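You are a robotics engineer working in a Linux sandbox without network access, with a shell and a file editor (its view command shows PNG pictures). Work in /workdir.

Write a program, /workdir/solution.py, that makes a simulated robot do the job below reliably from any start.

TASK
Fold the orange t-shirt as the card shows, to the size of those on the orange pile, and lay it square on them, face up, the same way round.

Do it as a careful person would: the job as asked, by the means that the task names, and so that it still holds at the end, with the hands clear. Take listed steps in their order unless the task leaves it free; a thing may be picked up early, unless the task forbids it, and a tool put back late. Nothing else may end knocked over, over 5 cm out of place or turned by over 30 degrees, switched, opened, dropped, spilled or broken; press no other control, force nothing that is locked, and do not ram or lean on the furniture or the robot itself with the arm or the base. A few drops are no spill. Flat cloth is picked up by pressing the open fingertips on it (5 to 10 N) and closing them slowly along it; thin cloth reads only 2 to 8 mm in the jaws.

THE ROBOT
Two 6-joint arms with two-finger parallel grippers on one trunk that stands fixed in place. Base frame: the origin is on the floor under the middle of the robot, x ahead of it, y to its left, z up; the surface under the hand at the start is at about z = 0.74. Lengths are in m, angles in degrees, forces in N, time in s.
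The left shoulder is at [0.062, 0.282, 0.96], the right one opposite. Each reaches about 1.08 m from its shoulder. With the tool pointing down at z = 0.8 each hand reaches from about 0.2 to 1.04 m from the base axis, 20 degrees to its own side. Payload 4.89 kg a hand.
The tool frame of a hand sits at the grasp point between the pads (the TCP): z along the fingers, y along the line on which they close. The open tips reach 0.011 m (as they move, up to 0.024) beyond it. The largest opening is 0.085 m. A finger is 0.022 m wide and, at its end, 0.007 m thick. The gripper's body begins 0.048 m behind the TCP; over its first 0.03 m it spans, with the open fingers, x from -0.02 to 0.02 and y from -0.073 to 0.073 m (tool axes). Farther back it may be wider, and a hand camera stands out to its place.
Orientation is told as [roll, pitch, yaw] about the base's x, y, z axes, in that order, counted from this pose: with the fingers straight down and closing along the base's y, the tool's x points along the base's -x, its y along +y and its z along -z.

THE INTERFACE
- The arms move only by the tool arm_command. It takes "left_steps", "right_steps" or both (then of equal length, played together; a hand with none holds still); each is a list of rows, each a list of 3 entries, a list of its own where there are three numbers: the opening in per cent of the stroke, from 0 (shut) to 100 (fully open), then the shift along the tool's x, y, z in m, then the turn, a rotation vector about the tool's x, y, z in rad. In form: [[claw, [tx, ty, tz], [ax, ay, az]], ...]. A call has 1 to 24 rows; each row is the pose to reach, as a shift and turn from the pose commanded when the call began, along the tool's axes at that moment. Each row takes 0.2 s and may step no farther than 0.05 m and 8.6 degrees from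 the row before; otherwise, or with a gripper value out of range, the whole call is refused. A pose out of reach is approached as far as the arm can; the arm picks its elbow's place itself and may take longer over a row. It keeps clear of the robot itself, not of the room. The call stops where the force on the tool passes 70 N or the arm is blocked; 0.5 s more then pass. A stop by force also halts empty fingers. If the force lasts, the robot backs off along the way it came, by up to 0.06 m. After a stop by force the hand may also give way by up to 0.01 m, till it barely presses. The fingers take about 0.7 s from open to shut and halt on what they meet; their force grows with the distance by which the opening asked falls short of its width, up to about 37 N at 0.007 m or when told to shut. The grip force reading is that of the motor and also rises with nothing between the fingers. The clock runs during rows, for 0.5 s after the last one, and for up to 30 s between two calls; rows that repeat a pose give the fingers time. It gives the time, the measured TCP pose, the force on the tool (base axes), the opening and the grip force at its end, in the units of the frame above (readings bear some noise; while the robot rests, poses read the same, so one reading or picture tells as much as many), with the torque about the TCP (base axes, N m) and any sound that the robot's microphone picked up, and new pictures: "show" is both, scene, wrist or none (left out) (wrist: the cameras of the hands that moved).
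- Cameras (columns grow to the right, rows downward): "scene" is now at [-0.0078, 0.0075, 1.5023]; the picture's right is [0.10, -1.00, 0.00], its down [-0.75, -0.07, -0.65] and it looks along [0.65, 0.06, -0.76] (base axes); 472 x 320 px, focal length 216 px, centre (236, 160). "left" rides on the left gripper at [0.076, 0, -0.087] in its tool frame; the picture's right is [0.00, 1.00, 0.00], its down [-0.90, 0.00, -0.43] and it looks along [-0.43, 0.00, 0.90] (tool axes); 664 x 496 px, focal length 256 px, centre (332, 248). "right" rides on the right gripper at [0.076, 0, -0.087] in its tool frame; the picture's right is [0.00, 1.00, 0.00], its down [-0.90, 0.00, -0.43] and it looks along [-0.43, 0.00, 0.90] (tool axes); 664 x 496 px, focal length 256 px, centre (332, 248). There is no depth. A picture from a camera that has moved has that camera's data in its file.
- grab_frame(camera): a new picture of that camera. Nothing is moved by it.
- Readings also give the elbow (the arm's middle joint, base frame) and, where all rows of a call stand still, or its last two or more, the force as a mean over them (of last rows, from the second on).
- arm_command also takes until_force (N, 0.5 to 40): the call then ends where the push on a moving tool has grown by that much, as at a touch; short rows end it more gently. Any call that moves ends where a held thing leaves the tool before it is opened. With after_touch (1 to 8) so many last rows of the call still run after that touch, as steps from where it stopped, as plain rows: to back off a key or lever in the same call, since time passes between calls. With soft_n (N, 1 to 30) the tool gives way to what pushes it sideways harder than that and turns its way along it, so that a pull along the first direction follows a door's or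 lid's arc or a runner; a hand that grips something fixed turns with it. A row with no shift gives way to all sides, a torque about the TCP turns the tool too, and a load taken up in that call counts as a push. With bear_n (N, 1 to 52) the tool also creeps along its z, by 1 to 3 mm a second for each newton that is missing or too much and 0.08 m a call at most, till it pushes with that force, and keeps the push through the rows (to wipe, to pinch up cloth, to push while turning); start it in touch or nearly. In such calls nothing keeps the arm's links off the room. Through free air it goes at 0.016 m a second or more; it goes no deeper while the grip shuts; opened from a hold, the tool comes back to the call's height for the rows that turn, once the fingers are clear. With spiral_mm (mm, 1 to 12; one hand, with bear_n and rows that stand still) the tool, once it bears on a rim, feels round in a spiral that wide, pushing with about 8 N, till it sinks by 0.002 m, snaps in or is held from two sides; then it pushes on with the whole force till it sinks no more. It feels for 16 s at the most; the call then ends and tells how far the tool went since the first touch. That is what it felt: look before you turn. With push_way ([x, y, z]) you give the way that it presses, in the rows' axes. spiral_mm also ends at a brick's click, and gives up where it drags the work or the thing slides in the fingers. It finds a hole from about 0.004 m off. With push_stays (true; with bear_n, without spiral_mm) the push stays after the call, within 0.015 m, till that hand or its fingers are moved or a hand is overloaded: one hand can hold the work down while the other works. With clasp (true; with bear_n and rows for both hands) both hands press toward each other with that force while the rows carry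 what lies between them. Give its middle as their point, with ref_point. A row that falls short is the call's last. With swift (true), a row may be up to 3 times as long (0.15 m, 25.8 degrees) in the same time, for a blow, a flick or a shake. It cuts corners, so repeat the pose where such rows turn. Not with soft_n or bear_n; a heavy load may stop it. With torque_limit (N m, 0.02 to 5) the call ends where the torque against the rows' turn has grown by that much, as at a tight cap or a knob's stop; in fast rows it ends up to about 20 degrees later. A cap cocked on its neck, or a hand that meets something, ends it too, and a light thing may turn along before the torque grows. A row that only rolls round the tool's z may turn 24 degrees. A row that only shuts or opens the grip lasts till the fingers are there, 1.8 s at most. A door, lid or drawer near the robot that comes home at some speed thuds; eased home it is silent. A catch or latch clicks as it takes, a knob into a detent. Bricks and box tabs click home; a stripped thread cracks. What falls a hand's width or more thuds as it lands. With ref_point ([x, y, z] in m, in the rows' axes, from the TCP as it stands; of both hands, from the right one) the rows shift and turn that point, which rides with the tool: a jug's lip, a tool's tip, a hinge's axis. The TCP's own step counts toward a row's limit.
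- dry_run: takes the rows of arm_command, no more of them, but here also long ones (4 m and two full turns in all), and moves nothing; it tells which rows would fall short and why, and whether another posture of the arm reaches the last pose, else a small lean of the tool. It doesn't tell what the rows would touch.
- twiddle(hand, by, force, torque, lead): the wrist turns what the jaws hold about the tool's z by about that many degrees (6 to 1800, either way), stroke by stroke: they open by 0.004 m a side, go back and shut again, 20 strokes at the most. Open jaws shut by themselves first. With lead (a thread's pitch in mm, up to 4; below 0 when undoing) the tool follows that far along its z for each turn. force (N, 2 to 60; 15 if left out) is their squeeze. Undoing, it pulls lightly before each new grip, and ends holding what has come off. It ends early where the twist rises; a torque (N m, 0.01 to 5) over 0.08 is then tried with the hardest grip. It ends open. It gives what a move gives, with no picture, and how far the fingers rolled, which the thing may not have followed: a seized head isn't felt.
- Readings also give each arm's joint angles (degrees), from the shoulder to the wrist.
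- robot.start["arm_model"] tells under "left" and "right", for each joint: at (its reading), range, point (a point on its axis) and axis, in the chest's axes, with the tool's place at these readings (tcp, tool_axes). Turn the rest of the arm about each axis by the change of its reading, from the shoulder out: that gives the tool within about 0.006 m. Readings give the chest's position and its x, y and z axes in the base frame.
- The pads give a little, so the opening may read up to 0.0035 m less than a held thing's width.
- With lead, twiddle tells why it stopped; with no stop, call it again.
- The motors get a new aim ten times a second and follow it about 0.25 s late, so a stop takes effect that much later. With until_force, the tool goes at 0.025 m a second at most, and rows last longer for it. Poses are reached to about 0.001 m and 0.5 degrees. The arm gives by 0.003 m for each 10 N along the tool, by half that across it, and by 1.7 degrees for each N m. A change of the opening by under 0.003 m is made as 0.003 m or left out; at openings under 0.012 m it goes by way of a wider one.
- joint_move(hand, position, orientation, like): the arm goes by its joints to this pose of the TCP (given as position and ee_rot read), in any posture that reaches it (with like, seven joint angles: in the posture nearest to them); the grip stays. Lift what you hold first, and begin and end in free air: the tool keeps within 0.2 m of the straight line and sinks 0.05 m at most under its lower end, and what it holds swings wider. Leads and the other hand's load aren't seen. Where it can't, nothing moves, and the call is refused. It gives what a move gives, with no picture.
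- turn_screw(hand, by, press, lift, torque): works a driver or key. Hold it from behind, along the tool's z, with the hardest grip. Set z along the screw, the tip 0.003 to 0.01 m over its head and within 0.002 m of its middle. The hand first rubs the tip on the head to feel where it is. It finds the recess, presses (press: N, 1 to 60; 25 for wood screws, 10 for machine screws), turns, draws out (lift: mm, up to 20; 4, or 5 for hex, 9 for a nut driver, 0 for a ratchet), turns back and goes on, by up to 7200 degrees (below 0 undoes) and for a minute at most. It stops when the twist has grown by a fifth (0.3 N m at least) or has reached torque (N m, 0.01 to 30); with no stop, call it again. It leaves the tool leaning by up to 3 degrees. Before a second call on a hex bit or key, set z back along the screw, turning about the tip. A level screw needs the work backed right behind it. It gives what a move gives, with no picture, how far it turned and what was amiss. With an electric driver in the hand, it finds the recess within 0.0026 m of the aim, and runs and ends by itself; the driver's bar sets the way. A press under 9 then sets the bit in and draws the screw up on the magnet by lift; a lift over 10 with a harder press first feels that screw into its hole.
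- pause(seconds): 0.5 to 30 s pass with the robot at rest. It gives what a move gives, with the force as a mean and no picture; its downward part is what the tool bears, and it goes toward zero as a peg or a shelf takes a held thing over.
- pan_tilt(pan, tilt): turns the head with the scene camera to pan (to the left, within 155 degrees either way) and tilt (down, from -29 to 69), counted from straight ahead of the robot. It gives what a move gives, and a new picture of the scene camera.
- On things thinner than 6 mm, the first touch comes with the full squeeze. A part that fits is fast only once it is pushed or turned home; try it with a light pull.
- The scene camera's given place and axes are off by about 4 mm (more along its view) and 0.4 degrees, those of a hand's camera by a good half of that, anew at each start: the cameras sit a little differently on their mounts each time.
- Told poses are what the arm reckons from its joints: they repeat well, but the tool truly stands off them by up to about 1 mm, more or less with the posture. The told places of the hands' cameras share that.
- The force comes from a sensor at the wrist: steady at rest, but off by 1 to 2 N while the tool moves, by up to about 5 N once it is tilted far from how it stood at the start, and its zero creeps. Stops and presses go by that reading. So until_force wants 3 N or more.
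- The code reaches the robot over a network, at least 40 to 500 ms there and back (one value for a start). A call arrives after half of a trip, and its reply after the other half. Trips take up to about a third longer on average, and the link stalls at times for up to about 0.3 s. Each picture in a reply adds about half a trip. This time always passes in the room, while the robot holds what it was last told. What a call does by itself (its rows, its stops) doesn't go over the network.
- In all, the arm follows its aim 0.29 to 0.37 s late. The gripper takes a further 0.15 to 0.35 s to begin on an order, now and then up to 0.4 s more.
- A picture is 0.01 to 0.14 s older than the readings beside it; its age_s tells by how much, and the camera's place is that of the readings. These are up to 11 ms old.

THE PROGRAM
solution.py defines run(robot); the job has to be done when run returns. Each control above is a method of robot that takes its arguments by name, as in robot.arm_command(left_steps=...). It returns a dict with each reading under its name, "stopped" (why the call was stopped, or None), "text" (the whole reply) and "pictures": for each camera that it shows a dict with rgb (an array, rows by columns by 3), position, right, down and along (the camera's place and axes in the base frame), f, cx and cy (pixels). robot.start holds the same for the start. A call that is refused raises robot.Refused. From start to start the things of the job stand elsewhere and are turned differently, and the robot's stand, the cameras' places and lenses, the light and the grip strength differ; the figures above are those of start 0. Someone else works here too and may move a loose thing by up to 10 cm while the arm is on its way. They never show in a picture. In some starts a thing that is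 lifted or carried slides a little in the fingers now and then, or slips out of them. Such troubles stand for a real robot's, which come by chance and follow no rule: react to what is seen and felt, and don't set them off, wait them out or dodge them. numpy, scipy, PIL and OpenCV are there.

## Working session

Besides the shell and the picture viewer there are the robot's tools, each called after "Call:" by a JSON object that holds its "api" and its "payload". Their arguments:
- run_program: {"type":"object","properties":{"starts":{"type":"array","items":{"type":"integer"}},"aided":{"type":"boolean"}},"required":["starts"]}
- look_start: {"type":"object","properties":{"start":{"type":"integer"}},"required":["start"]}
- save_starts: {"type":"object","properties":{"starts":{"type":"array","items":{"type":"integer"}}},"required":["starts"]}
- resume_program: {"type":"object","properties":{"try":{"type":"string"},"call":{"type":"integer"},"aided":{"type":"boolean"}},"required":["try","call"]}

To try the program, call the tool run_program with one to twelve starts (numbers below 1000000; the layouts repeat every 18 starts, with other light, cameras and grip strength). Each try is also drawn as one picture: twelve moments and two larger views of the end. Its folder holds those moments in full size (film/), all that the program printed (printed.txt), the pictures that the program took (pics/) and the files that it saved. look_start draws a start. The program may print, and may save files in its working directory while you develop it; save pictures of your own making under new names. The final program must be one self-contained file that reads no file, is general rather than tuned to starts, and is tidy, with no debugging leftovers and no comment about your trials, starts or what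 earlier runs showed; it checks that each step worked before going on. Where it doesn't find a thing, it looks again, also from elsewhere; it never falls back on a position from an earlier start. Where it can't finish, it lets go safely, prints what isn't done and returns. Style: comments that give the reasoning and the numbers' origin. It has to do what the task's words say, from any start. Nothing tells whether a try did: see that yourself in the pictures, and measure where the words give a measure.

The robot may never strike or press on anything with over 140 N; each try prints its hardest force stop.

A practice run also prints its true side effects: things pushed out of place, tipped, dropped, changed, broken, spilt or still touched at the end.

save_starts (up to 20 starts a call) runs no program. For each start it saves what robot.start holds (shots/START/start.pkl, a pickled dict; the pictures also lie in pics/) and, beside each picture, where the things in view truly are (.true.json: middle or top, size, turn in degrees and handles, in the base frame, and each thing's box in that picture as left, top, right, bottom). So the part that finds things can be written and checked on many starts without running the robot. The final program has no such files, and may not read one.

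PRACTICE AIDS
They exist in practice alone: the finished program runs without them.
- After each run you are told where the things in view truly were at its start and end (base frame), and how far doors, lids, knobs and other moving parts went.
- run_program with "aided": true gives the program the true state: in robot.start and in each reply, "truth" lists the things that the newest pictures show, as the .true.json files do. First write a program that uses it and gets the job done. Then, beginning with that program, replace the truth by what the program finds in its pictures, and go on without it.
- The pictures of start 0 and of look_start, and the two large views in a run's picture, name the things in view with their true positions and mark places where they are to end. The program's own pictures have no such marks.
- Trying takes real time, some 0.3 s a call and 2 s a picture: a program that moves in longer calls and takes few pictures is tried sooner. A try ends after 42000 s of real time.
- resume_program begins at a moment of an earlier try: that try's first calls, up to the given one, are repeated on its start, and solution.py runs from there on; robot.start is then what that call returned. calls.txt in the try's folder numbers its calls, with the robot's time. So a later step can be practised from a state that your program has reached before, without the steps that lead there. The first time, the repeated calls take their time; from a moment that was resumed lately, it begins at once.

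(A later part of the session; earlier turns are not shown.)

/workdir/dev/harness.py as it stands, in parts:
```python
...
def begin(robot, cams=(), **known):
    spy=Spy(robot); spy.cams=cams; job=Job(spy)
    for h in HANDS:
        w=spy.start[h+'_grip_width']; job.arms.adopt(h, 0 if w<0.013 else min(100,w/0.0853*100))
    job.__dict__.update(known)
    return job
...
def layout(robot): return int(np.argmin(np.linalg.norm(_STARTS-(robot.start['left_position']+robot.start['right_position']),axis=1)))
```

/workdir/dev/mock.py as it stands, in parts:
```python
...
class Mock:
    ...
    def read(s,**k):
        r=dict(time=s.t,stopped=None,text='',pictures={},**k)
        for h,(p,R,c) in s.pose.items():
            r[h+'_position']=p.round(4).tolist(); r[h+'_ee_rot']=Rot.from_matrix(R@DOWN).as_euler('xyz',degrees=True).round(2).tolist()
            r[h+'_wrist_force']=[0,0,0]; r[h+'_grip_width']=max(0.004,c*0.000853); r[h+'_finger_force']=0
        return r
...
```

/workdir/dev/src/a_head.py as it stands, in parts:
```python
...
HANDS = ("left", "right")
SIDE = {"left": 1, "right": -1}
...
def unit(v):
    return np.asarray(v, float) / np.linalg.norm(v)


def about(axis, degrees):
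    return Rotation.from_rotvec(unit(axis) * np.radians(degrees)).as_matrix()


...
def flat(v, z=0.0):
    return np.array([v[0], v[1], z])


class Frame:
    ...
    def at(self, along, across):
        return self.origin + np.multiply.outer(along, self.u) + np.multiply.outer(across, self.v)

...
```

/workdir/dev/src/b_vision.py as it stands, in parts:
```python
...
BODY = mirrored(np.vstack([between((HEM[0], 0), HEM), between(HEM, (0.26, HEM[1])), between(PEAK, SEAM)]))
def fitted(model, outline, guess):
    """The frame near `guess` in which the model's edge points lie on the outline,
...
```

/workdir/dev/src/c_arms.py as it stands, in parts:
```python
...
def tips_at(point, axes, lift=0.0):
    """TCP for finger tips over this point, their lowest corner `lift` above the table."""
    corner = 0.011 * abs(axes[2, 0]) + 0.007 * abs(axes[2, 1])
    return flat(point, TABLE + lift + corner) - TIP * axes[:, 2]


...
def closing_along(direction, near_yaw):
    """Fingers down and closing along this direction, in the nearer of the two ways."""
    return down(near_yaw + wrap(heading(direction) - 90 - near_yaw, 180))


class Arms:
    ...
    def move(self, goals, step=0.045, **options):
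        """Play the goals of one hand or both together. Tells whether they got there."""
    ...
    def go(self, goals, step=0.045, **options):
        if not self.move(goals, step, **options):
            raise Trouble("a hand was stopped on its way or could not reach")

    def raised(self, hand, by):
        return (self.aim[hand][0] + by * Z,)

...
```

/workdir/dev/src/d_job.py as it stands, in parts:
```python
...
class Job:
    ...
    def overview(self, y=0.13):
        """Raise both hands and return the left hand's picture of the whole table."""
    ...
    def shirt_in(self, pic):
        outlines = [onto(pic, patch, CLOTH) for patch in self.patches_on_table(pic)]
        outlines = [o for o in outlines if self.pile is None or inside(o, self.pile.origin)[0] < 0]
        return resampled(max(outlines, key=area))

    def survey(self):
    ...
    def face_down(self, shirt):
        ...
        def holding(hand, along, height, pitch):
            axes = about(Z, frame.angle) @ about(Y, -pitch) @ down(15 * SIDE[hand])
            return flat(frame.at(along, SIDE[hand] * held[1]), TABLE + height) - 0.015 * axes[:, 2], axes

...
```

```bash
cd /workdir/dev; ls; ls src; cat src/a_head.py src/b_vision.py
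```

```text
base.py
caps.py
crumple.npy
e1.py
e2.py
harness.py
ik2.py
kin.py
m1.py
m2.py
mk.sh
mock.py
mont.py
out
p1.py
p2.py
p3.py
p4.py
p5.py
p6.py
p7.py
p8.py
sh2.py
show.py
src
t1.py
t2.py
t3.py
v1.py
viz.py
a_head.py
b_vision.py
c_arms.py
d_job.py
z_run.py
"""Fold the orange t-shirt as the card shows and lay it on the pile.

The card's steps are: face down, sides in, hem to top, turn over. Each step is
planned from a hand camera's picture and checked in the next one.
"""
import cv2
import numpy as np
from scipy.spatial import cKDTree
from scipy.spatial.transform import Rotation

HANDS = ("left", "right")
SIDE = {"left": 1, "right": -1}
X, Y, Z = np.eye(3)

TABLE = 0.7405          # height at which the finger tips meet the table
CLOTH = TABLE + 0.002   # top of the flat shirt: two layers of 1 mm
TIP = 0.024             # shut finger tips reach this far beyond the TCP

# The shirt laid flat, as (along, across) from the point between the collar's peaks.
PEAK = np.array([0.0, 0.058])
SEAM = np.array([0.050, 0.153])
SLEEVE_TIP = np.array([0.135, 0.270])
SLEEVE_LOW = np.array([0.205, 0.200])
ARMPIT = np.array([0.190, 0.178])
HEM = np.array([0.472, 0.177])
SHOULDER_LINE = float(np.linalg.norm(SLEEVE_TIP - PEAK))


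class Trouble(Exception):
    """A step went wrong in a way that it cannot mend by itself."""


# ---------------------------------------------------------------- geometry

def unit(v):
    return np.asarray(v, float) / np.linalg.norm(v)


def about(axis, degrees):
    return Rotation.from_rotvec(unit(axis) * np.radians(degrees)).as_matrix()


def down(yaw=0.0):
    """Tool axes with the fingers straight down; at yaw 0 they close along y."""
    return about(Z, yaw) @ np.diag([-1.0, 1.0, -1.0])


def heading(v):
    return float(np.degrees(np.arctan2(v[1], v[0])))


def wrap(degrees, period=360.0):
    return (degrees + period / 2) % period - period / 2


def flat(v, z=0.0):
    return np.array([v[0], v[1], z])


class Frame:
    """Axes in the table's plane: u along the shirt, v to the left of u."""

    def __init__(self, origin, angle):
        self.origin, self.angle = np.array(origin, float), float(angle)
        self.u, self.v = about(Z, angle)[:2, :2].T

    def at(self, along, across):
        return self.origin + np.multiply.outer(along, self.u) + np.multiply.outer(across, self.v)

    def local(self, points):
        return (np.asarray(points) - self.origin) @ np.array([self.u, self.v]).T


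def area(outline):
    return cv2.contourArea(np.float32(outline))


def resampled(outline, step=0.002):
    """The closed outline, anticlockwise, with evenly spaced points."""
    if cv2.contourArea(np.float32(outline), True) < 0:
        outline = outline[::-1]
    ring = np.vstack([outline, outline[:1]])
    s = np.r_[0, np.cumsum(np.linalg.norm(np.diff(ring, axis=0), axis=1))]
    t = np.arange(0, s[-1], step)
    return np.c_[np.interp(t, s, ring[:, 0]), np.interp(t, s, ring[:, 1])]


def inside(outline, points):
    """How far the points lie inside the outline (negative: outside)."""
    ring = np.float32(outline)
    return np.array([cv2.pointPolygonTest(ring, (float(x), float(y)), True)
                     for x, y in np.atleast_2d(points)])


# ------------------------------------------------------------------ vision

def onto(pic, pixels, z):
    """Where the rays through these pixels (column, row) meet the height z."""
    pixels = np.asarray(pixels, float) + 0.5
    rays = (np.array(pic["along"])
            + np.outer((pixels[:, 0] - pic["cx"]) / pic["f"], pic["right"])
            + np.outer((pixels[:, 1] - pic["cy"]) / pic["f"], pic["down"]))
    eye = np.array(pic["position"])
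    reach = (z - eye[2]) / np.minimum(rays[:, 2], -0.05)
    return eye[:2] + rays[:, :2] * reach[:, None]


def pixel_of(pic, points, z):
    d = np.c_[points, np.full(len(points), z)] - pic["position"]
    depth = np.maximum(d @ pic["along"], 1e-3)
    return np.c_[pic["cx"] + pic["f"] * (d @ pic["right"]) / depth,
                 pic["cy"] + pic["f"] * (d @ pic["down"]) / depth] - 0.5


def warmth(rgb):
    """(red - blue) / red: about 0.78 on the cloth and 0.05 on the table, in any light."""
    rgb = np.float32(rgb)
    return (rgb[..., 0] - rgb[..., 2]) / np.maximum(rgb[..., 0], 60.0)


def orange_patches(pic):
    """Outlines, in pixels, of the orange things. The cut at half the cloth's warmth
    is made in a threefold enlargement, which puts an edge to a third of a pixel."""
    rgb = cv2.GaussianBlur(np.float32(pic["rgb"]), (0, 0), 0.6)
    rgb = cv2.resize(rgb, None, fx=3, fy=3, interpolation=cv2.INTER_LINEAR)
    warm = warmth(rgb)
    mask = np.uint8((warm > 0.42) & (rgb[..., 1] < 0.85 * rgb[..., 0]))
    mask = cv2.morphologyEx(mask, cv2.MORPH_OPEN, np.ones((3, 3), np.uint8))
    rings, _ = cv2.findContours(mask, cv2.RETR_EXTERNAL, cv2.CHAIN_APPROX_NONE)
    patches = []
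    for ring in rings:
        if cv2.contourArea(ring) > 400:
            smooth = cv2.blur(np.float32(np.tile(ring[:, 0], (3, 1))), (1, 5))
            patches.append((smooth[len(ring):2 * len(ring):2] + 0.5) / 3 - 0.5)
    return patches


def table_edges(pic):
    """x of the white table's near and far edge, and y of its left edge."""
    xs, ys = np.arange(0.33, 1.10, 0.002), np.arange(-0.3, 0.75, 0.002)
    grid = np.stack(np.meshgrid(xs, ys, indexing="ij"), -1)
    where = np.float32(pixel_of(pic, grid.reshape(-1, 2), TABLE)).reshape(grid.shape)
    rgb = np.float32(cv2.remap(pic["rgb"], where, None, cv2.INTER_LINEAR))
    darkest = rgb.min(-1)
    # White is bright in all three colours; floor, green table and cloth are not.
    white = darkest > 0.72 * np.percentile(darkest, 85)
    ahead = np.flatnonzero(white.mean(1) > 0.15)
    across = np.flatnonzero(white[ahead[0]:ahead[-1]].mean(0) > 0.5)
    return xs[ahead[0]] - 0.001, xs[ahead[-1]] + 0.001, ys[across[-1]] + 0.001


def corners(outline, span=7, least=35.0):
    """Indices of the outward corners of a resampled outline."""
    before, after = outline - np.roll(outline, span, 0), np.roll(outline, -span, 0) - outline
    turn = wrap(np.degrees(np.arctan2(*after.T[::-1]) - np.arctan2(*before.T[::-1])))
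    sharpest = np.max([np.roll(turn, k) for k in range(-span, span + 1)], 0)
    return np.flatnonzero((turn >= sharpest) & (turn > least))


def shoulder_lines(outline):
    """The two edges from the collar's peaks to the sleeves' tips, or None.

    They are the only pair of nearly straight edges of that length which run between
    outward corners and start a neck's width apart. Each comes as points 2 mm apart,
    from the peak outward; going round anticlockwise, the first leads to the collar.
    """
    n, marks = len(outline), corners(outline)
    runs = []
    for i in marks:
        for j in marks:
            chord, arc = np.linalg.norm(outline[j] - outline[i]), (j - i) % n * 0.002
            if abs(chord - SHOULDER_LINE) < 0.035 and arc < 1.08 * chord:
                runs.append((i, j, abs(chord - SHOULDER_LINE) + arc - chord))
    pairs = [(e + f, i, j, k, m) for i, j, e in runs for k, m, f in runs
             if 0.03 < (k - j) % n * 0.002 < 0.20
             and 0.03 < np.linalg.norm(outline[k] - outline[j]) < 0.14]
    if not pairs:
        return None
    _, i, j, k, m = min(pairs)
    return (outline[(j - np.arange((j - i) % n + 1)) % n],
            outline[(k + np.arange((m - k) % n + 1)) % n])


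def mirrored(points):
    return np.vstack([points, np.array(points) * (1, -1)])


def between(a, b):
    return np.linspace(a, b, int(np.linalg.norm(np.subtract(b, a)) / 0.006) + 2)


# The edges of the flat shirt that show however the sleeves lie.
BODY = mirrored(np.vstack([between((HEM[0], 0), HEM), between(HEM, (0.26, HEM[1])), between(PEAK, SEAM)]))


def fitted(model, outline, guess):
    """The frame near `guess` in which the model's edge points lie on the outline,
    and how far each stays from it. Points that fit badly get little say."""
    tree, frame = cKDTree(outline), guess
    for slack in np.geomspace(0.04, 0.004, 40):
        miss, index = tree.query(frame.at(*model.T))
        weight = 1 / (1 + (miss / slack) ** 2)
        mine, theirs = np.average(model, 0, weight), np.average(outline[index], 0, weight)
        (xx, xy), (yx, yy) = ((model - mine).T * weight) @ (outline[index] - theirs)
        angle = heading((xx + yy, xy - yx))
        frame = Frame(theirs - Frame((0, 0), angle).at(*mine), angle)
    return frame, tree.query(frame.at(*model.T))[0]
```

```bash
cd /workdir/dev; cat src/c_arms.py src/d_job.py src/z_run.py; cat mk.sh harness.py e2.py sh2.py
```

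```text
# -------------------------------------------------------------------- arms

def stretch(hand, position, axes):
    """Distance from shoulder to wrist that this pose asks for; the arm has 0.817 m.

    The links are those of the robot's arm model: the first axis stands at
    (0.06, +-0.42, 0.96), the wrist lies 0.134 m inward of the arm's plane, and its
    last two links are 0.100 and 0.242 m long.
    """
    wrist = position - 0.242 * axes[:, 2] - (0.06, 0.42 * SIDE[hand], 0.96)
    swing = np.arctan2(wrist[1], wrist[0]) + SIDE[hand] * np.arcsin(0.134 / np.hypot(*wrist[:2]))
    ahead = np.array([np.cos(swing), np.sin(swing), 0.0])
    joint = wrist - 0.100 * unit(np.cross(axes[:, 2], np.cross(Z, ahead)))
    return float(np.hypot(joint @ ahead, joint[2]))


def tips_at(point, axes, lift=0.0):
    """TCP for finger tips over this point, their lowest corner `lift` above the table."""
    corner = 0.011 * abs(axes[2, 0]) + 0.007 * abs(axes[2, 1])
    return flat(point, TABLE + lift + corner) - TIP * axes[:, 2]


def leaned(hand, point, axes, most=28):
    """These axes, leaned about the closing line just as far as the reach calls for.
    Leaning about that line keeps both finger tips at one height."""
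    tries = [about(axes[:, 1], a) @ axes for a in sorted(range(-most, most + 1, 2), key=abs)]
    needs = [stretch(hand, tips_at(point, a, 0.03), a) for a in tries]
    return next((a for a, need in zip(tries, needs) if need < 0.803), tries[int(np.argmin(needs))])


def closing_along(direction, near_yaw):
    """Fingers down and closing along this direction, in the nearer of the two ways."""
    return down(near_yaw + wrap(heading(direction) - 90 - near_yaw, 180))


class Arms:
    """Moves the hands to poses given in the base frame, as (position, axes, opening)."""

    def __init__(self, robot):
        self.robot, self.reply = robot, robot.start
        self.aim = {}
        for hand in HANDS:
            self.adopt(hand, 100.0)

    def pose(self, hand):
        turn = Rotation.from_euler("xyz", self.reply[hand + "_ee_rot"], degrees=True)
        return np.array(self.reply[hand + "_position"]), turn.as_matrix() @ down()

    def width(self, hand):
        return self.reply[hand + "_grip_width"]

    def adopt(self, hand, opening):
        """Take the measured pose for the commanded one, less what a load bends the arm:
        0.15 mm for each newton across the tool and twice that along it."""
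        position, axes = self.pose(hand)
        force = np.array(self.reply[hand + "_wrist_force"])
        if np.linalg.norm(force) > 3:
            position = position - 0.00015 * (force + axes[:, 2] * (force @ axes[:, 2]))
        self.aim[hand] = (position, axes, opening)

    def rows(self, hand, path):
        origin, base, _ = self.aim[hand]
        return [[float(opening), (base.T @ (position - origin)).tolist(),
                 Rotation.from_matrix(base.T @ axes).as_rotvec().tolist()]
                for position, axes, opening in path]

    def plan(self, goals, step):
        """Cut the way through each hand's goals into rows within a row's limits.
        What a goal leaves out (or gives as None) stays as it is."""
        paths = {hand: [self.aim[hand]] for hand in goals}
        for stage in zip(*goals.values()):
            legs, count = {}, 1
            for hand, goal in zip(goals, stage):
                old = paths[hand][-1]
                new = [o if g is None else g for o, g in zip(old, (*goal, None, None, None))]
                shift = np.array(new[0]) - old[0]
                turn = Rotation.from_matrix(old[1].T @ new[1]).as_rotvec()
                legs[hand] = old, shift, turn, new[2] - old[2]
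                count = max(count, np.linalg.norm(shift) / step, np.degrees(np.linalg.norm(turn)) / 8.0)
            count = int(np.ceil(count - 1e-6))
            for hand, (old, shift, turn, grip) in legs.items():
                paths[hand] += [(old[0] + shift * t, old[1] @ Rotation.from_rotvec(turn * t).as_matrix(),
                                 old[2] + grip * t) for t in np.arange(1, count + 1) / count]
        return {hand: path[1:] for hand, path in paths.items()}

    def move(self, goals, step=0.045, **options):
        """Play the goals of one hand or both together. Tells whether they got there."""
        paths = self.plan(goals, step)
        for first in range(0, len(next(iter(paths.values()))), 24):
            parts = {hand: path[first:first + 24] for hand, path in paths.items()}
            self.reply = self.robot.arm_command(
                **{hand + "_steps": self.rows(hand, part) for hand, part in parts.items()}, **options)
            arrived = not self.reply["stopped"]
            for hand, part in parts.items():
                self.aim[hand] = part[-1]
                miss = self.pose(hand)[0] - part[-1][0]
                if "bear_n" in options:     # the tool sets its own depth
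                    miss -= part[-1][1][:, 2] * (miss @ part[-1][1][:, 2])
                arrived &= bool(np.linalg.norm(miss) < 0.012)
            if options or not arrived:
                for hand, part in parts.items():
                    self.adopt(hand, part[-1][2])
            if not arrived:
                return False
        return True

    def go(self, goals, step=0.045, **options):
        if not self.move(goals, step, **options):
            raise Trouble("a hand was stopped on its way or could not reach")

    def raised(self, hand, by):
        return (self.aim[hand][0] + by * Z,)

    def picture(self, hand):
        return self.robot.grab_frame(camera=hand)["pictures"][hand]


# ----------------------------------------------------------------- the job

ASKEW = 21.0
PINCH_OPENING = 42      # per cent
EMPTY = 0.0008
GRIP_ARC = 0.10


class Job:
    def __init__(self, robot):
        self.arms = Arms(robot)
        self.pile = None

    # ---- looking

    def overview(self, y=0.13):
        """Raise both hands and return the left hand's picture of the whole table."""
        arms = self.arms
        goals = {"left": (np.array([0.66, y, 1.21]), about(Y, -3) @ down(), 100),
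                 "right": (np.array([0.66, -0.40, 1.10]), down(), 100)}
        arms.go({hand: [arms.raised(hand, max(0.0, 0.84 - arms.aim[hand][0][2])), goal, goal]
                 for hand, goal in goals.items()})
        return arms.picture("left")

    def patches_on_table(self, pic):
        outlines = [(onto(pic, patch, CLOTH), patch) for patch in orange_patches(pic)]
        return [patch for outline, patch in outlines
                if outline[:, 0].min() < self.far - 0.05 and outline[:, 1].min() < self.left - 0.05]

    def shirt_in(self, pic):
        outlines = [onto(pic, patch, CLOTH) for patch in self.patches_on_table(pic)]
        outlines = [o for o in outlines if self.pile is None or inside(o, self.pile.origin)[0] < 0]
        return resampled(max(outlines, key=area))

    def survey(self):
        pic = self.overview()
        self.near, self.far, self.left = table_edges(pic)
        shirt = self.shirt_in(pic)
        pic = self.arms.picture("right")
        outlines = [onto(pic, patch, 0.775) for patch in self.patches_on_table(pic)]
        pile = max((o for o in outlines if inside(shirt, o.mean(0))[0] < -0.05), key=area)
        self.pile = Frame(pile.mean(0), 0)
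        self.pile_left = pile[:, 1].max()
        return shirt

    # ---- cloth handling

    def pinch(self, grips, opening=PINCH_OPENING):
        """Press the open tips on the cloth at each hand's (point, axes) and shut them."""
        arms = self.arms
        arms.go({hand: [(tips_at(point, axes, 0.05), axes, opening), (tips_at(point, axes, 0.005),)]
                 for hand, (point, axes) in grips.items()})
        arms.move({hand: [(), (None, None, 0)] for hand in grips}, bear_n=7)
        return all(arms.width(hand) > EMPTY for hand in grips)

    # ---- step 1

    def face_down(self, shirt):
        arms = self.arms
        lines = dict(zip(("right", "left"), shoulder_lines(shirt)))
        grips = {}
        for hand, line in lines.items():
            k = len(line) - 1 - int((0.258 - GRIP_ARC) / 0.002)
            along = unit(line[k + 10] - line[k - 10])
            inward = SIDE[hand] * np.array([-along[1], along[0]])
            point = line[k] + 0.012 * inward
            grips[hand] = point, leaned(hand, point, closing_along(along, 20 * SIDE[hand]))
        if not self.pinch(grips):
            raise Trouble("no pinch")
        held = np.array([np.interp(GRIP_ARC, [0, 0.107, 0.252], c) for c in zip(PEAK, SEAM, SLEEVE_TIP)]) + (0.010, -0.006)
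        hang = HEM[0] - held[0] + 0.03
        frame = Frame((self.near + 0.033, max(self.pile_left + 0.225, min(self.left - 0.36, 0.0))), ASKEW)

        def holding(hand, along, height, pitch):
            axes = about(Z, frame.angle) @ about(Y, -pitch) @ down(15 * SIDE[hand])
            return flat(frame.at(along, SIDE[hand] * held[1]), TABLE + height) - 0.015 * axes[:, 2], axes

        arms.go({hand: [arms.raised(hand, 0.05), holding(hand, 0.33, 0.30, 35),
                        holding(hand, 0.49, hang + 0.04, 68), (), (), ()] for hand in HANDS})
        arms.go({hand: [holding(hand, 0.49, hang - 0.02, 68), holding(hand, 0.22, 0.15, 62),
                        holding(hand, held[0] + 0.03, 0.06, 56), holding(hand, held[0], 0.04, 54)]
                 for hand in HANDS}, step=0.035)
        arms.go({hand: [(None, None, 40)] for hand in HANDS})
        arms.go({hand: [holding(hand, held[0] - 0.02, 0.07, 50), holding(hand, held[0], 0.14, 30)] for hand in HANDS})
        return frame


def run(robot):
    job = Job(robot)
#!/bin/bash
# usage: mk.sh experiment.py   (no argument: the clean program)
cd /workdir/dev
if [ -z "$1" ]; then cat src/*.py > ../solution.py; else cat src/*.py harness.py "$1" > ../solution.py; fi
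python -m py_compile ../solution.py && rm -rf ../__pycache__


# ======================= development harness =======================
import time as _time
np.set_printoptions(precision=4, suppress=True, linewidth=170)
class Spy:
    def __init__(s, robot):
        s.r=robot; s.start=robot.start; s.Refused=robot.Refused; s.t0=_time.time(); s.cams=(); s.n=0
        if robot.start['time']>0: s.start=robot.pause(seconds=0.5)
    def truth(s,r):
        for t in r.get('truth') or []:
            if t['name']=='orange t-shirt': print('   truth',{k:v for k,v in t.items() if k not in('name','box')})
    def arm_command(s, **kw):
        r=s.r.arm_command(**kw); s.n+=1
        hs=[h for h in HANDS if h+'_steps' in kw]
        print('#%d t%.1f real %.0f n%d %s'%(s.n,r['time'],_time.time()-s.t0,len(kw[hs[0]+'_steps']),{k:v for k,v in kw.items() if 'steps' not in k} or ''),
              *['| %s %s %s F%s w%.4f g%.0f'%(h[0],r[h+'_position'],r[h+'_ee_rot'],r[h+'_wrist_force'],r[h+'_grip_width'],r[h+'_finger_force']) for h in hs])
        extra=[l[:300] for l in r['text'].split('\n') if any(w in l for w in ('short','stopped','sound','heard','left the','slip','slid'))]
        if extra or r['stopped']: print('      >>',r['stopped'],extra)
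        if s.cams and min(r[h+'_position'][2] for h in hs)<1.09 or s.cams and r[hs[0]+'_grip_width']<0.02:
            for c in s.cams:
                if c=='scene' or c in hs: s.r.grab_frame(camera=c); s.n+=1
        return r
    def grab_frame(s, **kw):
        r=s.r.grab_frame(**kw); s.n+=1
        if r['pictures'][kw['camera']]['position'][2]>1.05: s.truth(r)
        return r
    def __getattr__(s,k):
        s.n+=1
        return getattr(s.r,k)
def begin(robot, cams=(), **known):
    spy=Spy(robot); spy.cams=cams; job=Job(spy)
    for h in HANDS:
        w=spy.start[h+'_grip_width']; job.arms.adopt(h, 0 if w<0.013 else min(100,w/0.0853*100))
    job.__dict__.update(known)
    return job
_STARTS=np.array([[0.568, 0.294, 1.051, 0.533, -0.175, 0.993], [0.633, 0.145, 1.063, 0.681, -0.369, 1.049], [0.593, 0.248, 1.072, 0.601, -0.357, 0.986], [0.568, 0.229, 0.996, 0.633, -0.233, 1.05], [0.724, 0.347, 0.987, 0.654, -0.288, 0.985], [0.696, 0.35, 1.002, 0.521, -0.294, 1.023], [0.499, 0.255, 1.034, 0.548, -0.295, 1.035], [0.549, 0.113, 1.061, 0.503, -0.319, 1.04], [0.501, 0.252, 1.087, 0.712, -0.318, 0.986], [0.633, 0.357, 0.989, 0.608, -0.11, 1.044], [0.54, 0.148, 0.997, 0.534, -0.259, 1.016], [0.602, 0.186, 1.05, 0.63, -0.276, 0.989], [0.692, 0.283, 1.029, 0.564, -0.242, 1.079], [0.631, 0.219, 1.087, 0.543, -0.297, 1.077], [0.658, 0.146, 0.997, 0.616, -0.396, 1.087], [0.678, 0.294, 1.042, 0.641, -0.298, 1.028], [0.535, 0.168, 1.075, 0.659, -0.363, 1.018], [0.571, 0.378, 0.997, 0.538, -0.156, 1.012]])
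def layout(robot): return int(np.argmin(np.linalg.norm(_STARTS-(robot.start['left_position']+robot.start['right_position']),axis=1)))
V={0:(.10,'sweep',.004,45),1:(.10,'sweep',.006,45),2:(.10,'sweep',.003,45),3:(.10,'press',3,25),4:(.11,'sweep',.004,45),5:(.11,'press',3,25),
   6:(.09,'sweep',.004,45),7:(.10,'blade',.004,0),8:(.10,'press',2,25),9:(.11,'sweep',.006,45),10:(.08,'sweep',.004,45),11:(.10,'sweep',.004,20)}
def run(robot):
    global GRIP_ARC
    GRIP_ARC,mode,val,op=V[layout(robot)]
    job=begin(robot); arms=job.arms
    shirt=job.survey()
    f=job.face_down(shirt)
    g,miss=fitted(BODY,job.shirt_in(job.overview()),f)
    print(V[layout(robot)],'aim',f.origin,'fit',g.origin,g.angle,np.percentile(miss,[50,90]))
    R={h:down(g.angle-SIDE[h]*(80 if mode!='blade' else 0)) for h in HANDS}
    def P(h,a,c,z): return (tips_at(g.at(a,SIDE[h]*c),R[h],z),R[h],op)
    if mode=='press':
        arms.go({h:[P(h,0.155,0.155,0.06),P(h,0.155,0.155,0.009)] for h in HANDS})
        arms.move({h:[(),P(h,0.152,0.20,0.009),P(h,0.14,0.235,0.009)] for h in HANDS},step=0.007,bear_n=val)
    else:
        arms.go({h:[P(h,0.155,0.10,0.06),P(h,0.155,0.10,val),()] for h in HANDS})
        arms.go({h:[P(h,0.155,0.18,val),P(h,0.135,0.26,val)] for h in HANDS},step=0.012)
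    job.overview()
"""sh2.py run_glob picks [cols] [scale]: pictures of runs; overview pictures are rectified"""
import sys,glob,cv2,numpy as np
from viz import load,ortho
from mont import mont
ims=[];lab=[]
for R in sorted(glob.glob('/workdir/runs/%s'%sys.argv[1]),key=lambda s:(s.split('_start')[0],int(s.split('start')[-1]))):
    f=[x for x in sorted(glob.glob(R+'/pics/*.png')) if '/000_' not in x]
    sel=sys.argv[2]
    if sel.startswith('o'): f=[x for x in f if 'scene' not in x and load(x)['position'][2]>1.25]; sel=sel[1:]
    try: f=eval('f[%s]'%sel) if ':' in sel else [f[int(i)] for i in sel.split(',')]
    except IndexError: continue
    for x in f:
        p=load(x)
        if 'scene' in x: im=cv2.resize(p['rgb'][:,:,::-1],None,fx=1.4,fy=1.4,interpolation=cv2.INTER_CUBIC)
        elif p['position'][2]>1.25 and p['along'][2]<-0.8: im=ortho(p,x=(0.37,1.0),y=(-0.37,0.47),res=0.63/496,grid=len(sys.argv)>5)
        else: im=p['rgb'][::-1,::-1,::-1].copy()
        ims.append(im); lab.append(R.split('/')[-1].replace('_start',':')+' '+x.split('/')[-1][:-4])
cv2.imwrite('/workdir/dev/out/a.png',mont(ims,int(sys.argv[3]) if len(sys.argv)>3 else 3,float(sys.argv[4]) if len(sys.argv)>4 else 0.75,lab))
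print(len(ims))
```

```bash
cd /workdir/dev; python sh2.py '015*' o1: 6 0.45; cat mock.py | head -120; cat viz.py mont.py m2.py
```

```text
20
"""kinematic stand-in: checks rows, reach, joint limits, gaps; draws flat pictures"""
import numpy as np,cv2,json,pickle
from scipy.spatial.transform import Rotation as Rot
from ik2 import joints
from caps import caps,gap
from base import rot,DOWN
LIM=np.array([[-170,170],[-95,112],[2,164],[-66,273],[-170,170],[-175,175]])
EDGE={0:.495,1:.345,2:.345,4:.395,7:.295,9:.495,12:.445,14:.345,17:.495,3:.445,5:.395,6:.395,8:.445,10:.345,11:.445,13:.395,15:.395,16:.395}
def things(i):
    T={}
    for c in ('scene','left','right'):
        for t in json.load(open('/workdir/dev/../shots/%d/pics/000_%s.true.json'%(i,c)))['things']:
            T[t['name']+('top' if t['name'].startswith('folded') and t['centre'][2]>0.76 else '')]=t
    return T
def rect(c,yaw,l,w):
    a=np.radians(yaw); u=np.array([np.cos(a),np.sin(a)]); v=np.array([-u[1],u[0]])
    return np.array([np.array(c[:2])+i*l/2*u+j*w/2*v for i,j in ((1,1),(-1,1),(-1,-1),(1,-1))])
CRUMPLE=np.load('/workdir/dev/crumple.npy')
class Mock:
    class Refused(Exception): pass
    def __init__(s,i,verbose=False):
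        st=pickle.load(open('/workdir/shots/%d/start.pkl'%i,'rb')); s.T=things(i); s.verbose=verbose
        s.pose={h:(np.array(st[h+'_position']),rot(*st[h+'_ee_rot']),100) for h in ('left','right')}
        s.edge=s.T['teal lantern rib']['centre'][1]*0+EDGE[i]; s.t=0; s.n=0; s.worst={}
        t=s.T['orange t-shirt']; o=np.array(t['own_corners'])[:,:2]; o0=np.array([[0.534,0.212],[0.478,-0.074],[0.702,-0.138],[0.622,0.257]])
        M,_=cv2.estimateAffinePartial2D(o0.astype('f4'),o.astype('f4'),method=cv2.LMEDS); s.shirt=CRUMPLE@M[:,:2].T+M[:,2]; s.shirt_z=0.742
        p=s.T['folded orange t-shirttop']; s.pile=rect(p['centre'],p['yaw']+90,0.235,0.205)
        s.start=s.read(); s.hook=None
    def read(s,**k):
        r=dict(time=s.t,stopped=None,text='',pictures={},**k)
        for h,(p,R,c) in s.pose.items():
            r[h+'_position']=p.round(4).tolist(); r[h+'_ee_rot']=Rot.from_matrix(R@DOWN).as_euler('xyz',degrees=True).round(2).tolist()
            r[h+'_wrist_force']=[0,0,0]; r[h+'_grip_width']=max(0.004,c*0.000853); r[h+'_finger_force']=0
        return r
    def note(s,key,val,txt):
        if key not in s.worst or val>s.worst[key][0]: s.worst[key]=(round(float(val),3),txt)
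    def arm_command(s,left_steps=None,right_steps=None,**kw):
        S={h:r for h,r in (('left',left_steps),('right',right_steps)) if r}; s.n+=1
        n=len(next(iter(S.values()))); assert 1<=n<=24 and all(len(r)==n for r in S.values())
        base=dict(s.pose)
        for k in range(n):
            for h,rows in S.items():
                c,t,w=rows[k]; p0,R0,_=base[h]; assert 0<=c<=100
                p=p0+R0@t; R=R0@Rot.from_rotvec(w).as_matrix(); pp,RR,_=s.pose[h]
                rv=np.degrees(Rot.from_matrix(RR.T@R).as_rotvec())
                assert np.linalg.norm(p-pp)<=0.05 and (np.linalg.norm(rv)<=8.6 or np.linalg.norm(rv[:2])<1e-3 and abs(rv[2])<=24),(k,p-pp,rv)
                s.pose[h]=(p,R,c); q,D=joints(h,p,R)
                s.note('D '+h,D,'call %d row %d'%(s.n,k))
                over=np.maximum(LIM[:,0]-q,q-LIM[:,1]); over[2]=q[2]-164; s.note('joint '+h,over.max(),'q%d call %d row %d'%(over.argmax()+1,s.n,k))
                s.note('sing '+h,abs(q[4]-90),'call %d'%s.n)
            C={h:caps(h,*s.pose[h][:2])[0] for h in s.pose}
            g=gap(C['left'],C['right']); s.note('-gap',-g[0],'%s call %d row %d'%(g[1],s.n,k))
            for h in S:
                for name,(a,b,r) in C[h].items():
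                    if name=='fing': continue
                    P=a+(b-a)*np.linspace(0,1,6)[:,None]
                    d=np.hypot(np.maximum(0.43-P[:,0],0),np.maximum(P[:,2]-0.74,0)).min()-r
                    s.note('-table',-d,'%s %s call %d row %d'%(h,name,s.n,k))
        if 'bear_n' in kw:
            for h in S:
                p,R,c=s.pose[h]; s.pose[h]=(p+0.003*R[:,2],R,c)
        s.t+=0.2*n+0.5
        if s.hook: s.hook(s)
        return s.read()
    def pause(s,seconds): s.t+=seconds; s.n+=1; return s.read()
    def dry_run(s,**k): s.n+=1; return dict(text='every row is in reach')
    def grab_frame(s,camera):
        s.n+=1
        if camera=='scene': return dict(pictures={})
        p,R,c=s.pose[camera]
        pic=dict(position=p+R@(0.076,0,-0.087),right=R[:,1],down=R@(-0.903,0,-0.43),along=R@(-0.43,0,0.903),f=256.,cx=332.,cy=248.)
        u,v=np.meshgrid(np.arange(664)+.5,np.arange(496)+.5)
        ray=pic['along']+((u-332)/256)[...,None]*pic['right']+((v-248)/256)[...,None]*pic['down']
        img=np.zeros((496,664,3),np.uint8)+np.uint8((95,88,80))
        def paint(poly,z,col):
            P=pic['position'][:2]+ray[...,:2]*((z-pic['position'][2])/np.minimum(ray[...,2],-1e-3))[...,None]
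            m=np.zeros((1200,2400),np.uint8); cv2.fillPoly(m,[np.int32(np.c_[poly[:,1]+1.2,poly[:,0]]*1000*8)],255,8,3)
            k=cv2.remap(m,np.float32((P[...,1]+1.2)*1000),np.float32(P[...,0]*1000),cv2.INTER_LINEAR)>127; img[k]=col
        paint(rect((0.711,s.edge+0.4),0,0.562,0.8),0.74,(95,135,105)); paint(rect((0.711,s.edge-0.52),0,0.562,1.04),0.74,(215,208,200))
        paint(s.pile,0.778,(200,105,45)); paint(s.shirt,s.shirt_z,(200,105,45))
        pic['rgb']=img
        return dict(pictures={camera:pic},text='')
    def report(s,tag=''):
        print(tag,' | '.join('%s %s %s'%(k,*v) for k,v in sorted(s.worst.items()) if not(k.startswith('sing') and v[0]<55 or k.startswith('joint') and v[0]<-8 or k.startswith('D') and v[0]<0.80 or k=='-gap' and v[0]<-0.07 or k=='-table' and v[0]<-0.025))); s.worst={}
import numpy as np, cv2, pickle, json, glob, sys
def load(png):
    d=json.load(open(png[:-4]+'.json')); d={k:(np.array(v) if isinstance(v,list) else v) for k,v in d.items()}
    d['rgb']=cv2.imread(png)[:,:,::-1].copy(); return d
def project(pic,P):
    d=np.asarray(P,float)-pic['position']; z=d@pic['along']
    return pic['cx']+pic['f']*(d@pic['right'])/z-0.5, pic['cy']+pic['f']*(d@pic['down'])/z-0.5
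def ortho(pic,z=0.742,x=(0.38,1.08),y=(-0.65,0.55),res=0.001,grid=True):
    X,Y=np.meshgrid(np.arange(x[1],x[0],-res),np.arange(y[1],y[0],-res),indexing='ij')
    u,v=project(pic,np.dstack([X,Y,np.full_like(X,z)]))
    o=cv2.remap(pic['rgb'],u.astype('f4'),v.astype('f4'),cv2.INTER_CUBIC)[:,:,::-1].copy()
    if grid:
        g=o.copy()
        for gx in np.arange(np.ceil(x[0]*20)/20,x[1],0.05):
            r=int(round((x[1]-gx)/res)); cv2.line(g,(0,r),(o.shape[1],r),(255,255,0),1); cv2.putText(o,'%.2f'%gx,(0,r-2),0,0.4,(255,0,0),1)
        for gy in np.arange(np.ceil(y[0]*20)/20,y[1],0.05):
            c=int(round((y[1]-gy)/res)); cv2.line(g,(c,0),(c,o.shape[0]),(255,255,0),1); cv2.putText(o,'%.2f'%gy,(c+2,o.shape[0]-4),0,0.4,(255,0,0),1)
        o=cv2.addWeighted(o,0.75,g,0.25,0)
    return o
if __name__=='__main__':
    cv2.imwrite('/workdir/dev/out/a.png',ortho(load(sys.argv[1]),float(sys.argv[2]) if len(sys.argv)>2 else 0.742))
import cv2,numpy as np,sys
def mont(ims,cols,scale=1.0,labels=None):
    ims=[cv2.resize(i,None,fx=scale,fy=scale,interpolation=cv2.INTER_AREA if scale<1 else cv2.INTER_CUBIC) if scale!=1 else i.copy() for i in ims]
    h=max(i.shape[0] for i in ims); w=max(i.shape[1] for i in ims)
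    rows=(len(ims)+cols-1)//cols
    o=np.zeros((rows*h,cols*w,3),np.uint8)
    for k,i in enumerate(ims):
        if i.ndim==2: i=cv2.cvtColor(i,cv2.COLOR_GRAY2BGR)
        if labels: cv2.putText(i,str(labels[k]),(4,16),0,0.55,(0,255,255),2)
        o[k//cols*h:k//cols*h+i.shape[0],k%cols*w:k%cols*w+i.shape[1]]=i
    return o
if __name__=='__main__':
    out,cols,scale=sys.argv[1],int(sys.argv[2]),float(sys.argv[3])
    cv2.imwrite(out,mont([cv2.imread(f) for f in sys.argv[4:]],cols,scale,[f[-24:-4] for f in sys.argv[4:]]))
from mock import *
import glob,sys
exec(''.join(open(f).read() for f in sorted(glob.glob('src/*.py'))+['harness.py',sys.argv[1]]))
import io,contextlib
T=np.array([PEAK,SEAM,SLEEVE_TIP,SLEEVE_LOW,ARMPIT,HEM]); T=np.vstack([T,T[::-1]*(1,-1),[[0.025,0]]])
_fd=Job.face_down
def fd(self,shirt):
    f=_fd(self,shirt); m.shirt=f.at(*T.T); return f
Job.face_down=fd
for i in map(int,sys.argv[2:]):
    m=Mock(i)
    with contextlib.redirect_stdout(io.StringIO()) as o: run(m)
    print([l for l in o.getvalue().split('\n') if l and l[0]!='#']); m.report(i)
```

View /workdir/dev/out/a.png

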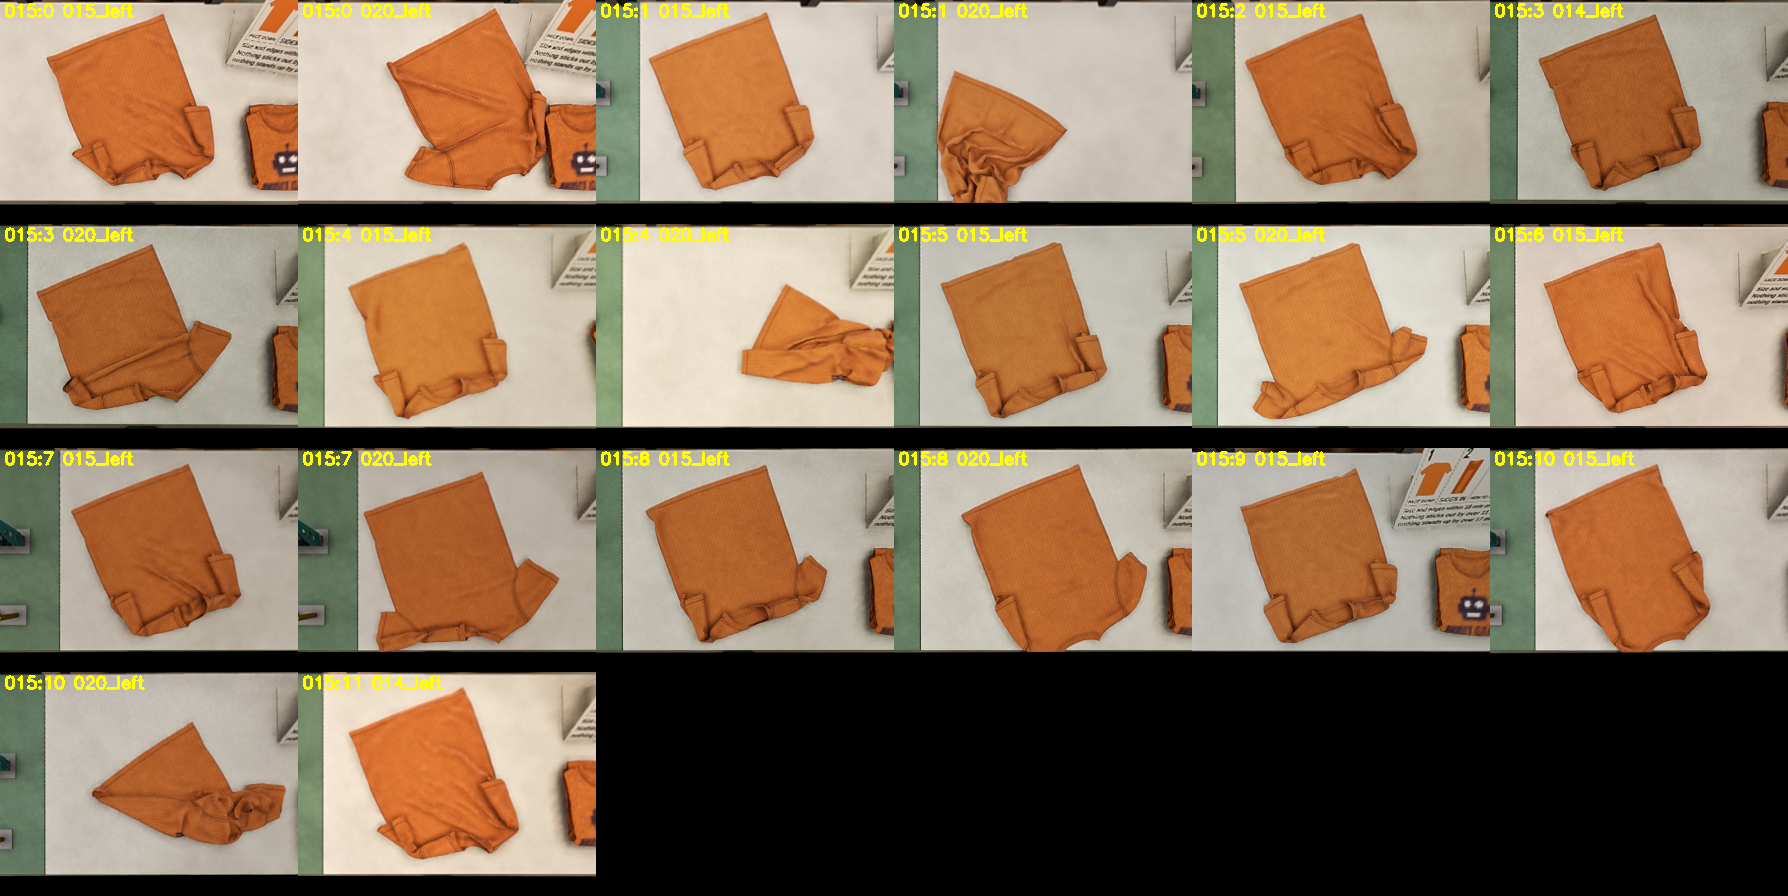

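```bash
cd /workdir/dev; python - <<'E'
s=open('harness.py').read()
s=s.replace("import time as _time\n","import time as _time, builtins as _b\n_LOG=open('log.txt','w')\ndef print(*a,**k): _b.print(*a,file=_LOG,**k); _LOG.flush()\n")
open('harness.py','w').write(s)
s=open('m2.py').read()
s=s.replace("import io,contextlib","import io,contextlib,builtins\nprint=builtins.print")
open('m2.py','w').write(s)
s=open('src/d_job.py').read()
s=s.replace("GRIP_ARC = 0.10\n","GRIP_ARC = 0.10\nSLACK = 0.006\nRELEASE = 0.04\n")
s=s.replace("+ (0.010, -0.006)","+ (0.010, -SLACK)").replace("holding(hand, held[0] + 0.03, 0.06, 56), holding(hand, held[0], 0.04, 54)]","holding(hand, held[0] + 0.03, RELEASE + 0.02, 56), holding(hand, held[0], RELEASE, 54)]")
s=s.replace("holding(hand, held[0] - 0.02, 0.07, 50)","holding(hand, held[0] - 0.02, RELEASE + 0.03, 50)")
open('src/d_job.py','w').write(s)
E
cat > e3.py <<'E'
V={0:(.05,.010,.04,.004),1:(.065,.010,.04,.004),2:(.08,.012,.04,.004),3:(.05,.010,.06,.003),4:(.065,.012,.06,.003),5:(.08,.016,.06,.003),
   6:(.10,.016,.06,.004),7:(.10,.022,.06,.003),8:(.13,.02,.06,.004),9:(.16,.025,.06,.003),10:(.23,.02,.04,.004),11:(.23,.04,.06,.003)}
def sweep(job,g,path,z,lean=15):
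    arms=job.arms; goals={}
    for h in HANDS:
        pts=[g.at(a,SIDE[h]*c) for a,c in path]
        way=unit(pts[-1]-pts[0])
        R=about(np.cross(Z,flat(way)),lean)@closing_along(way,g.angle)
        goals[h]=[(tips_at(pts[0],R,0.05),R,0)]+[(tips_at(p,R,z),) for p in pts]
    arms.go({h:v[:2]+[()] for h,v in goals.items()})
    ok=arms.move({h:v[2:] for h,v in goals.items()},step=0.012)
    arms.move({h:[arms.raised(h,0.04)] for h in HANDS},step=0.02)
def run(robot):
    global GRIP_ARC,SLACK,RELEASE
    GRIP_ARC,SLACK,RELEASE,z=V[layout(robot)]
    job=begin(robot); arms=job.arms
    shirt=job.survey()
    g=job.face_down(shirt)
    def look():
        f,miss=fitted(BODY,job.shirt_in(job.overview()),g)
        print(V[layout(robot)],'fit',f.origin,f.angle,np.percentile(miss,[50,90])); return f
    g=look()
    if GRIP_ARC<0.12:
        sweep(job,g,[(0.15,0.075),(0.15,0.18),(0.155,0.26)],z); g=look()
        sweep(job,g,[(0.11,0.075),(0.075,0.17),(0.085,0.23)],z); g=look()
    else:
        a=0.16 if GRIP_ARC<0.2 else 0.27
        sweep(job,g,[(a,0.10),(0.02,0.105)],z,0); g=look()
        sweep(job,g,[(0.15,0.10),(0.14,0.18),(0.145,0.26)],z); g=look()
E
python m2.py e3.py 0 1 2 3 4 5 6 7 8 9 10 11 2>&1 | cut -c1-260 | grep -v '^\['; ./mk.sh e3.py
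```

```text
0 -gap 0.016 cam-cam call 6 row 1 | D right 0.807 call 6 row 16
1 -gap -0.006 cam-cam call 4 row 10
2 -gap -0.023 cam-cam call 6 row 1
3 -gap 0.017 cam-cam call 6 row 1
4 -gap -0.003 cam-cam call 6 row 1
5 -gap -0.02 cam-cam call 4 row 9
6 -gap -0.05 cam-cam call 4 row 10
7 -gap -0.05 cam-cam call 4 row 9
8 -gap -0.0 cam-cam call 12 row 13
9 -gap -0.0 cam-cam call 12 row 13
10 -gap -0.0 cam-cam call 12 row 13 | -table -0.024 right cam call 7 row 17
11 -gap -0.0 cam-cam call 12 row 13
```

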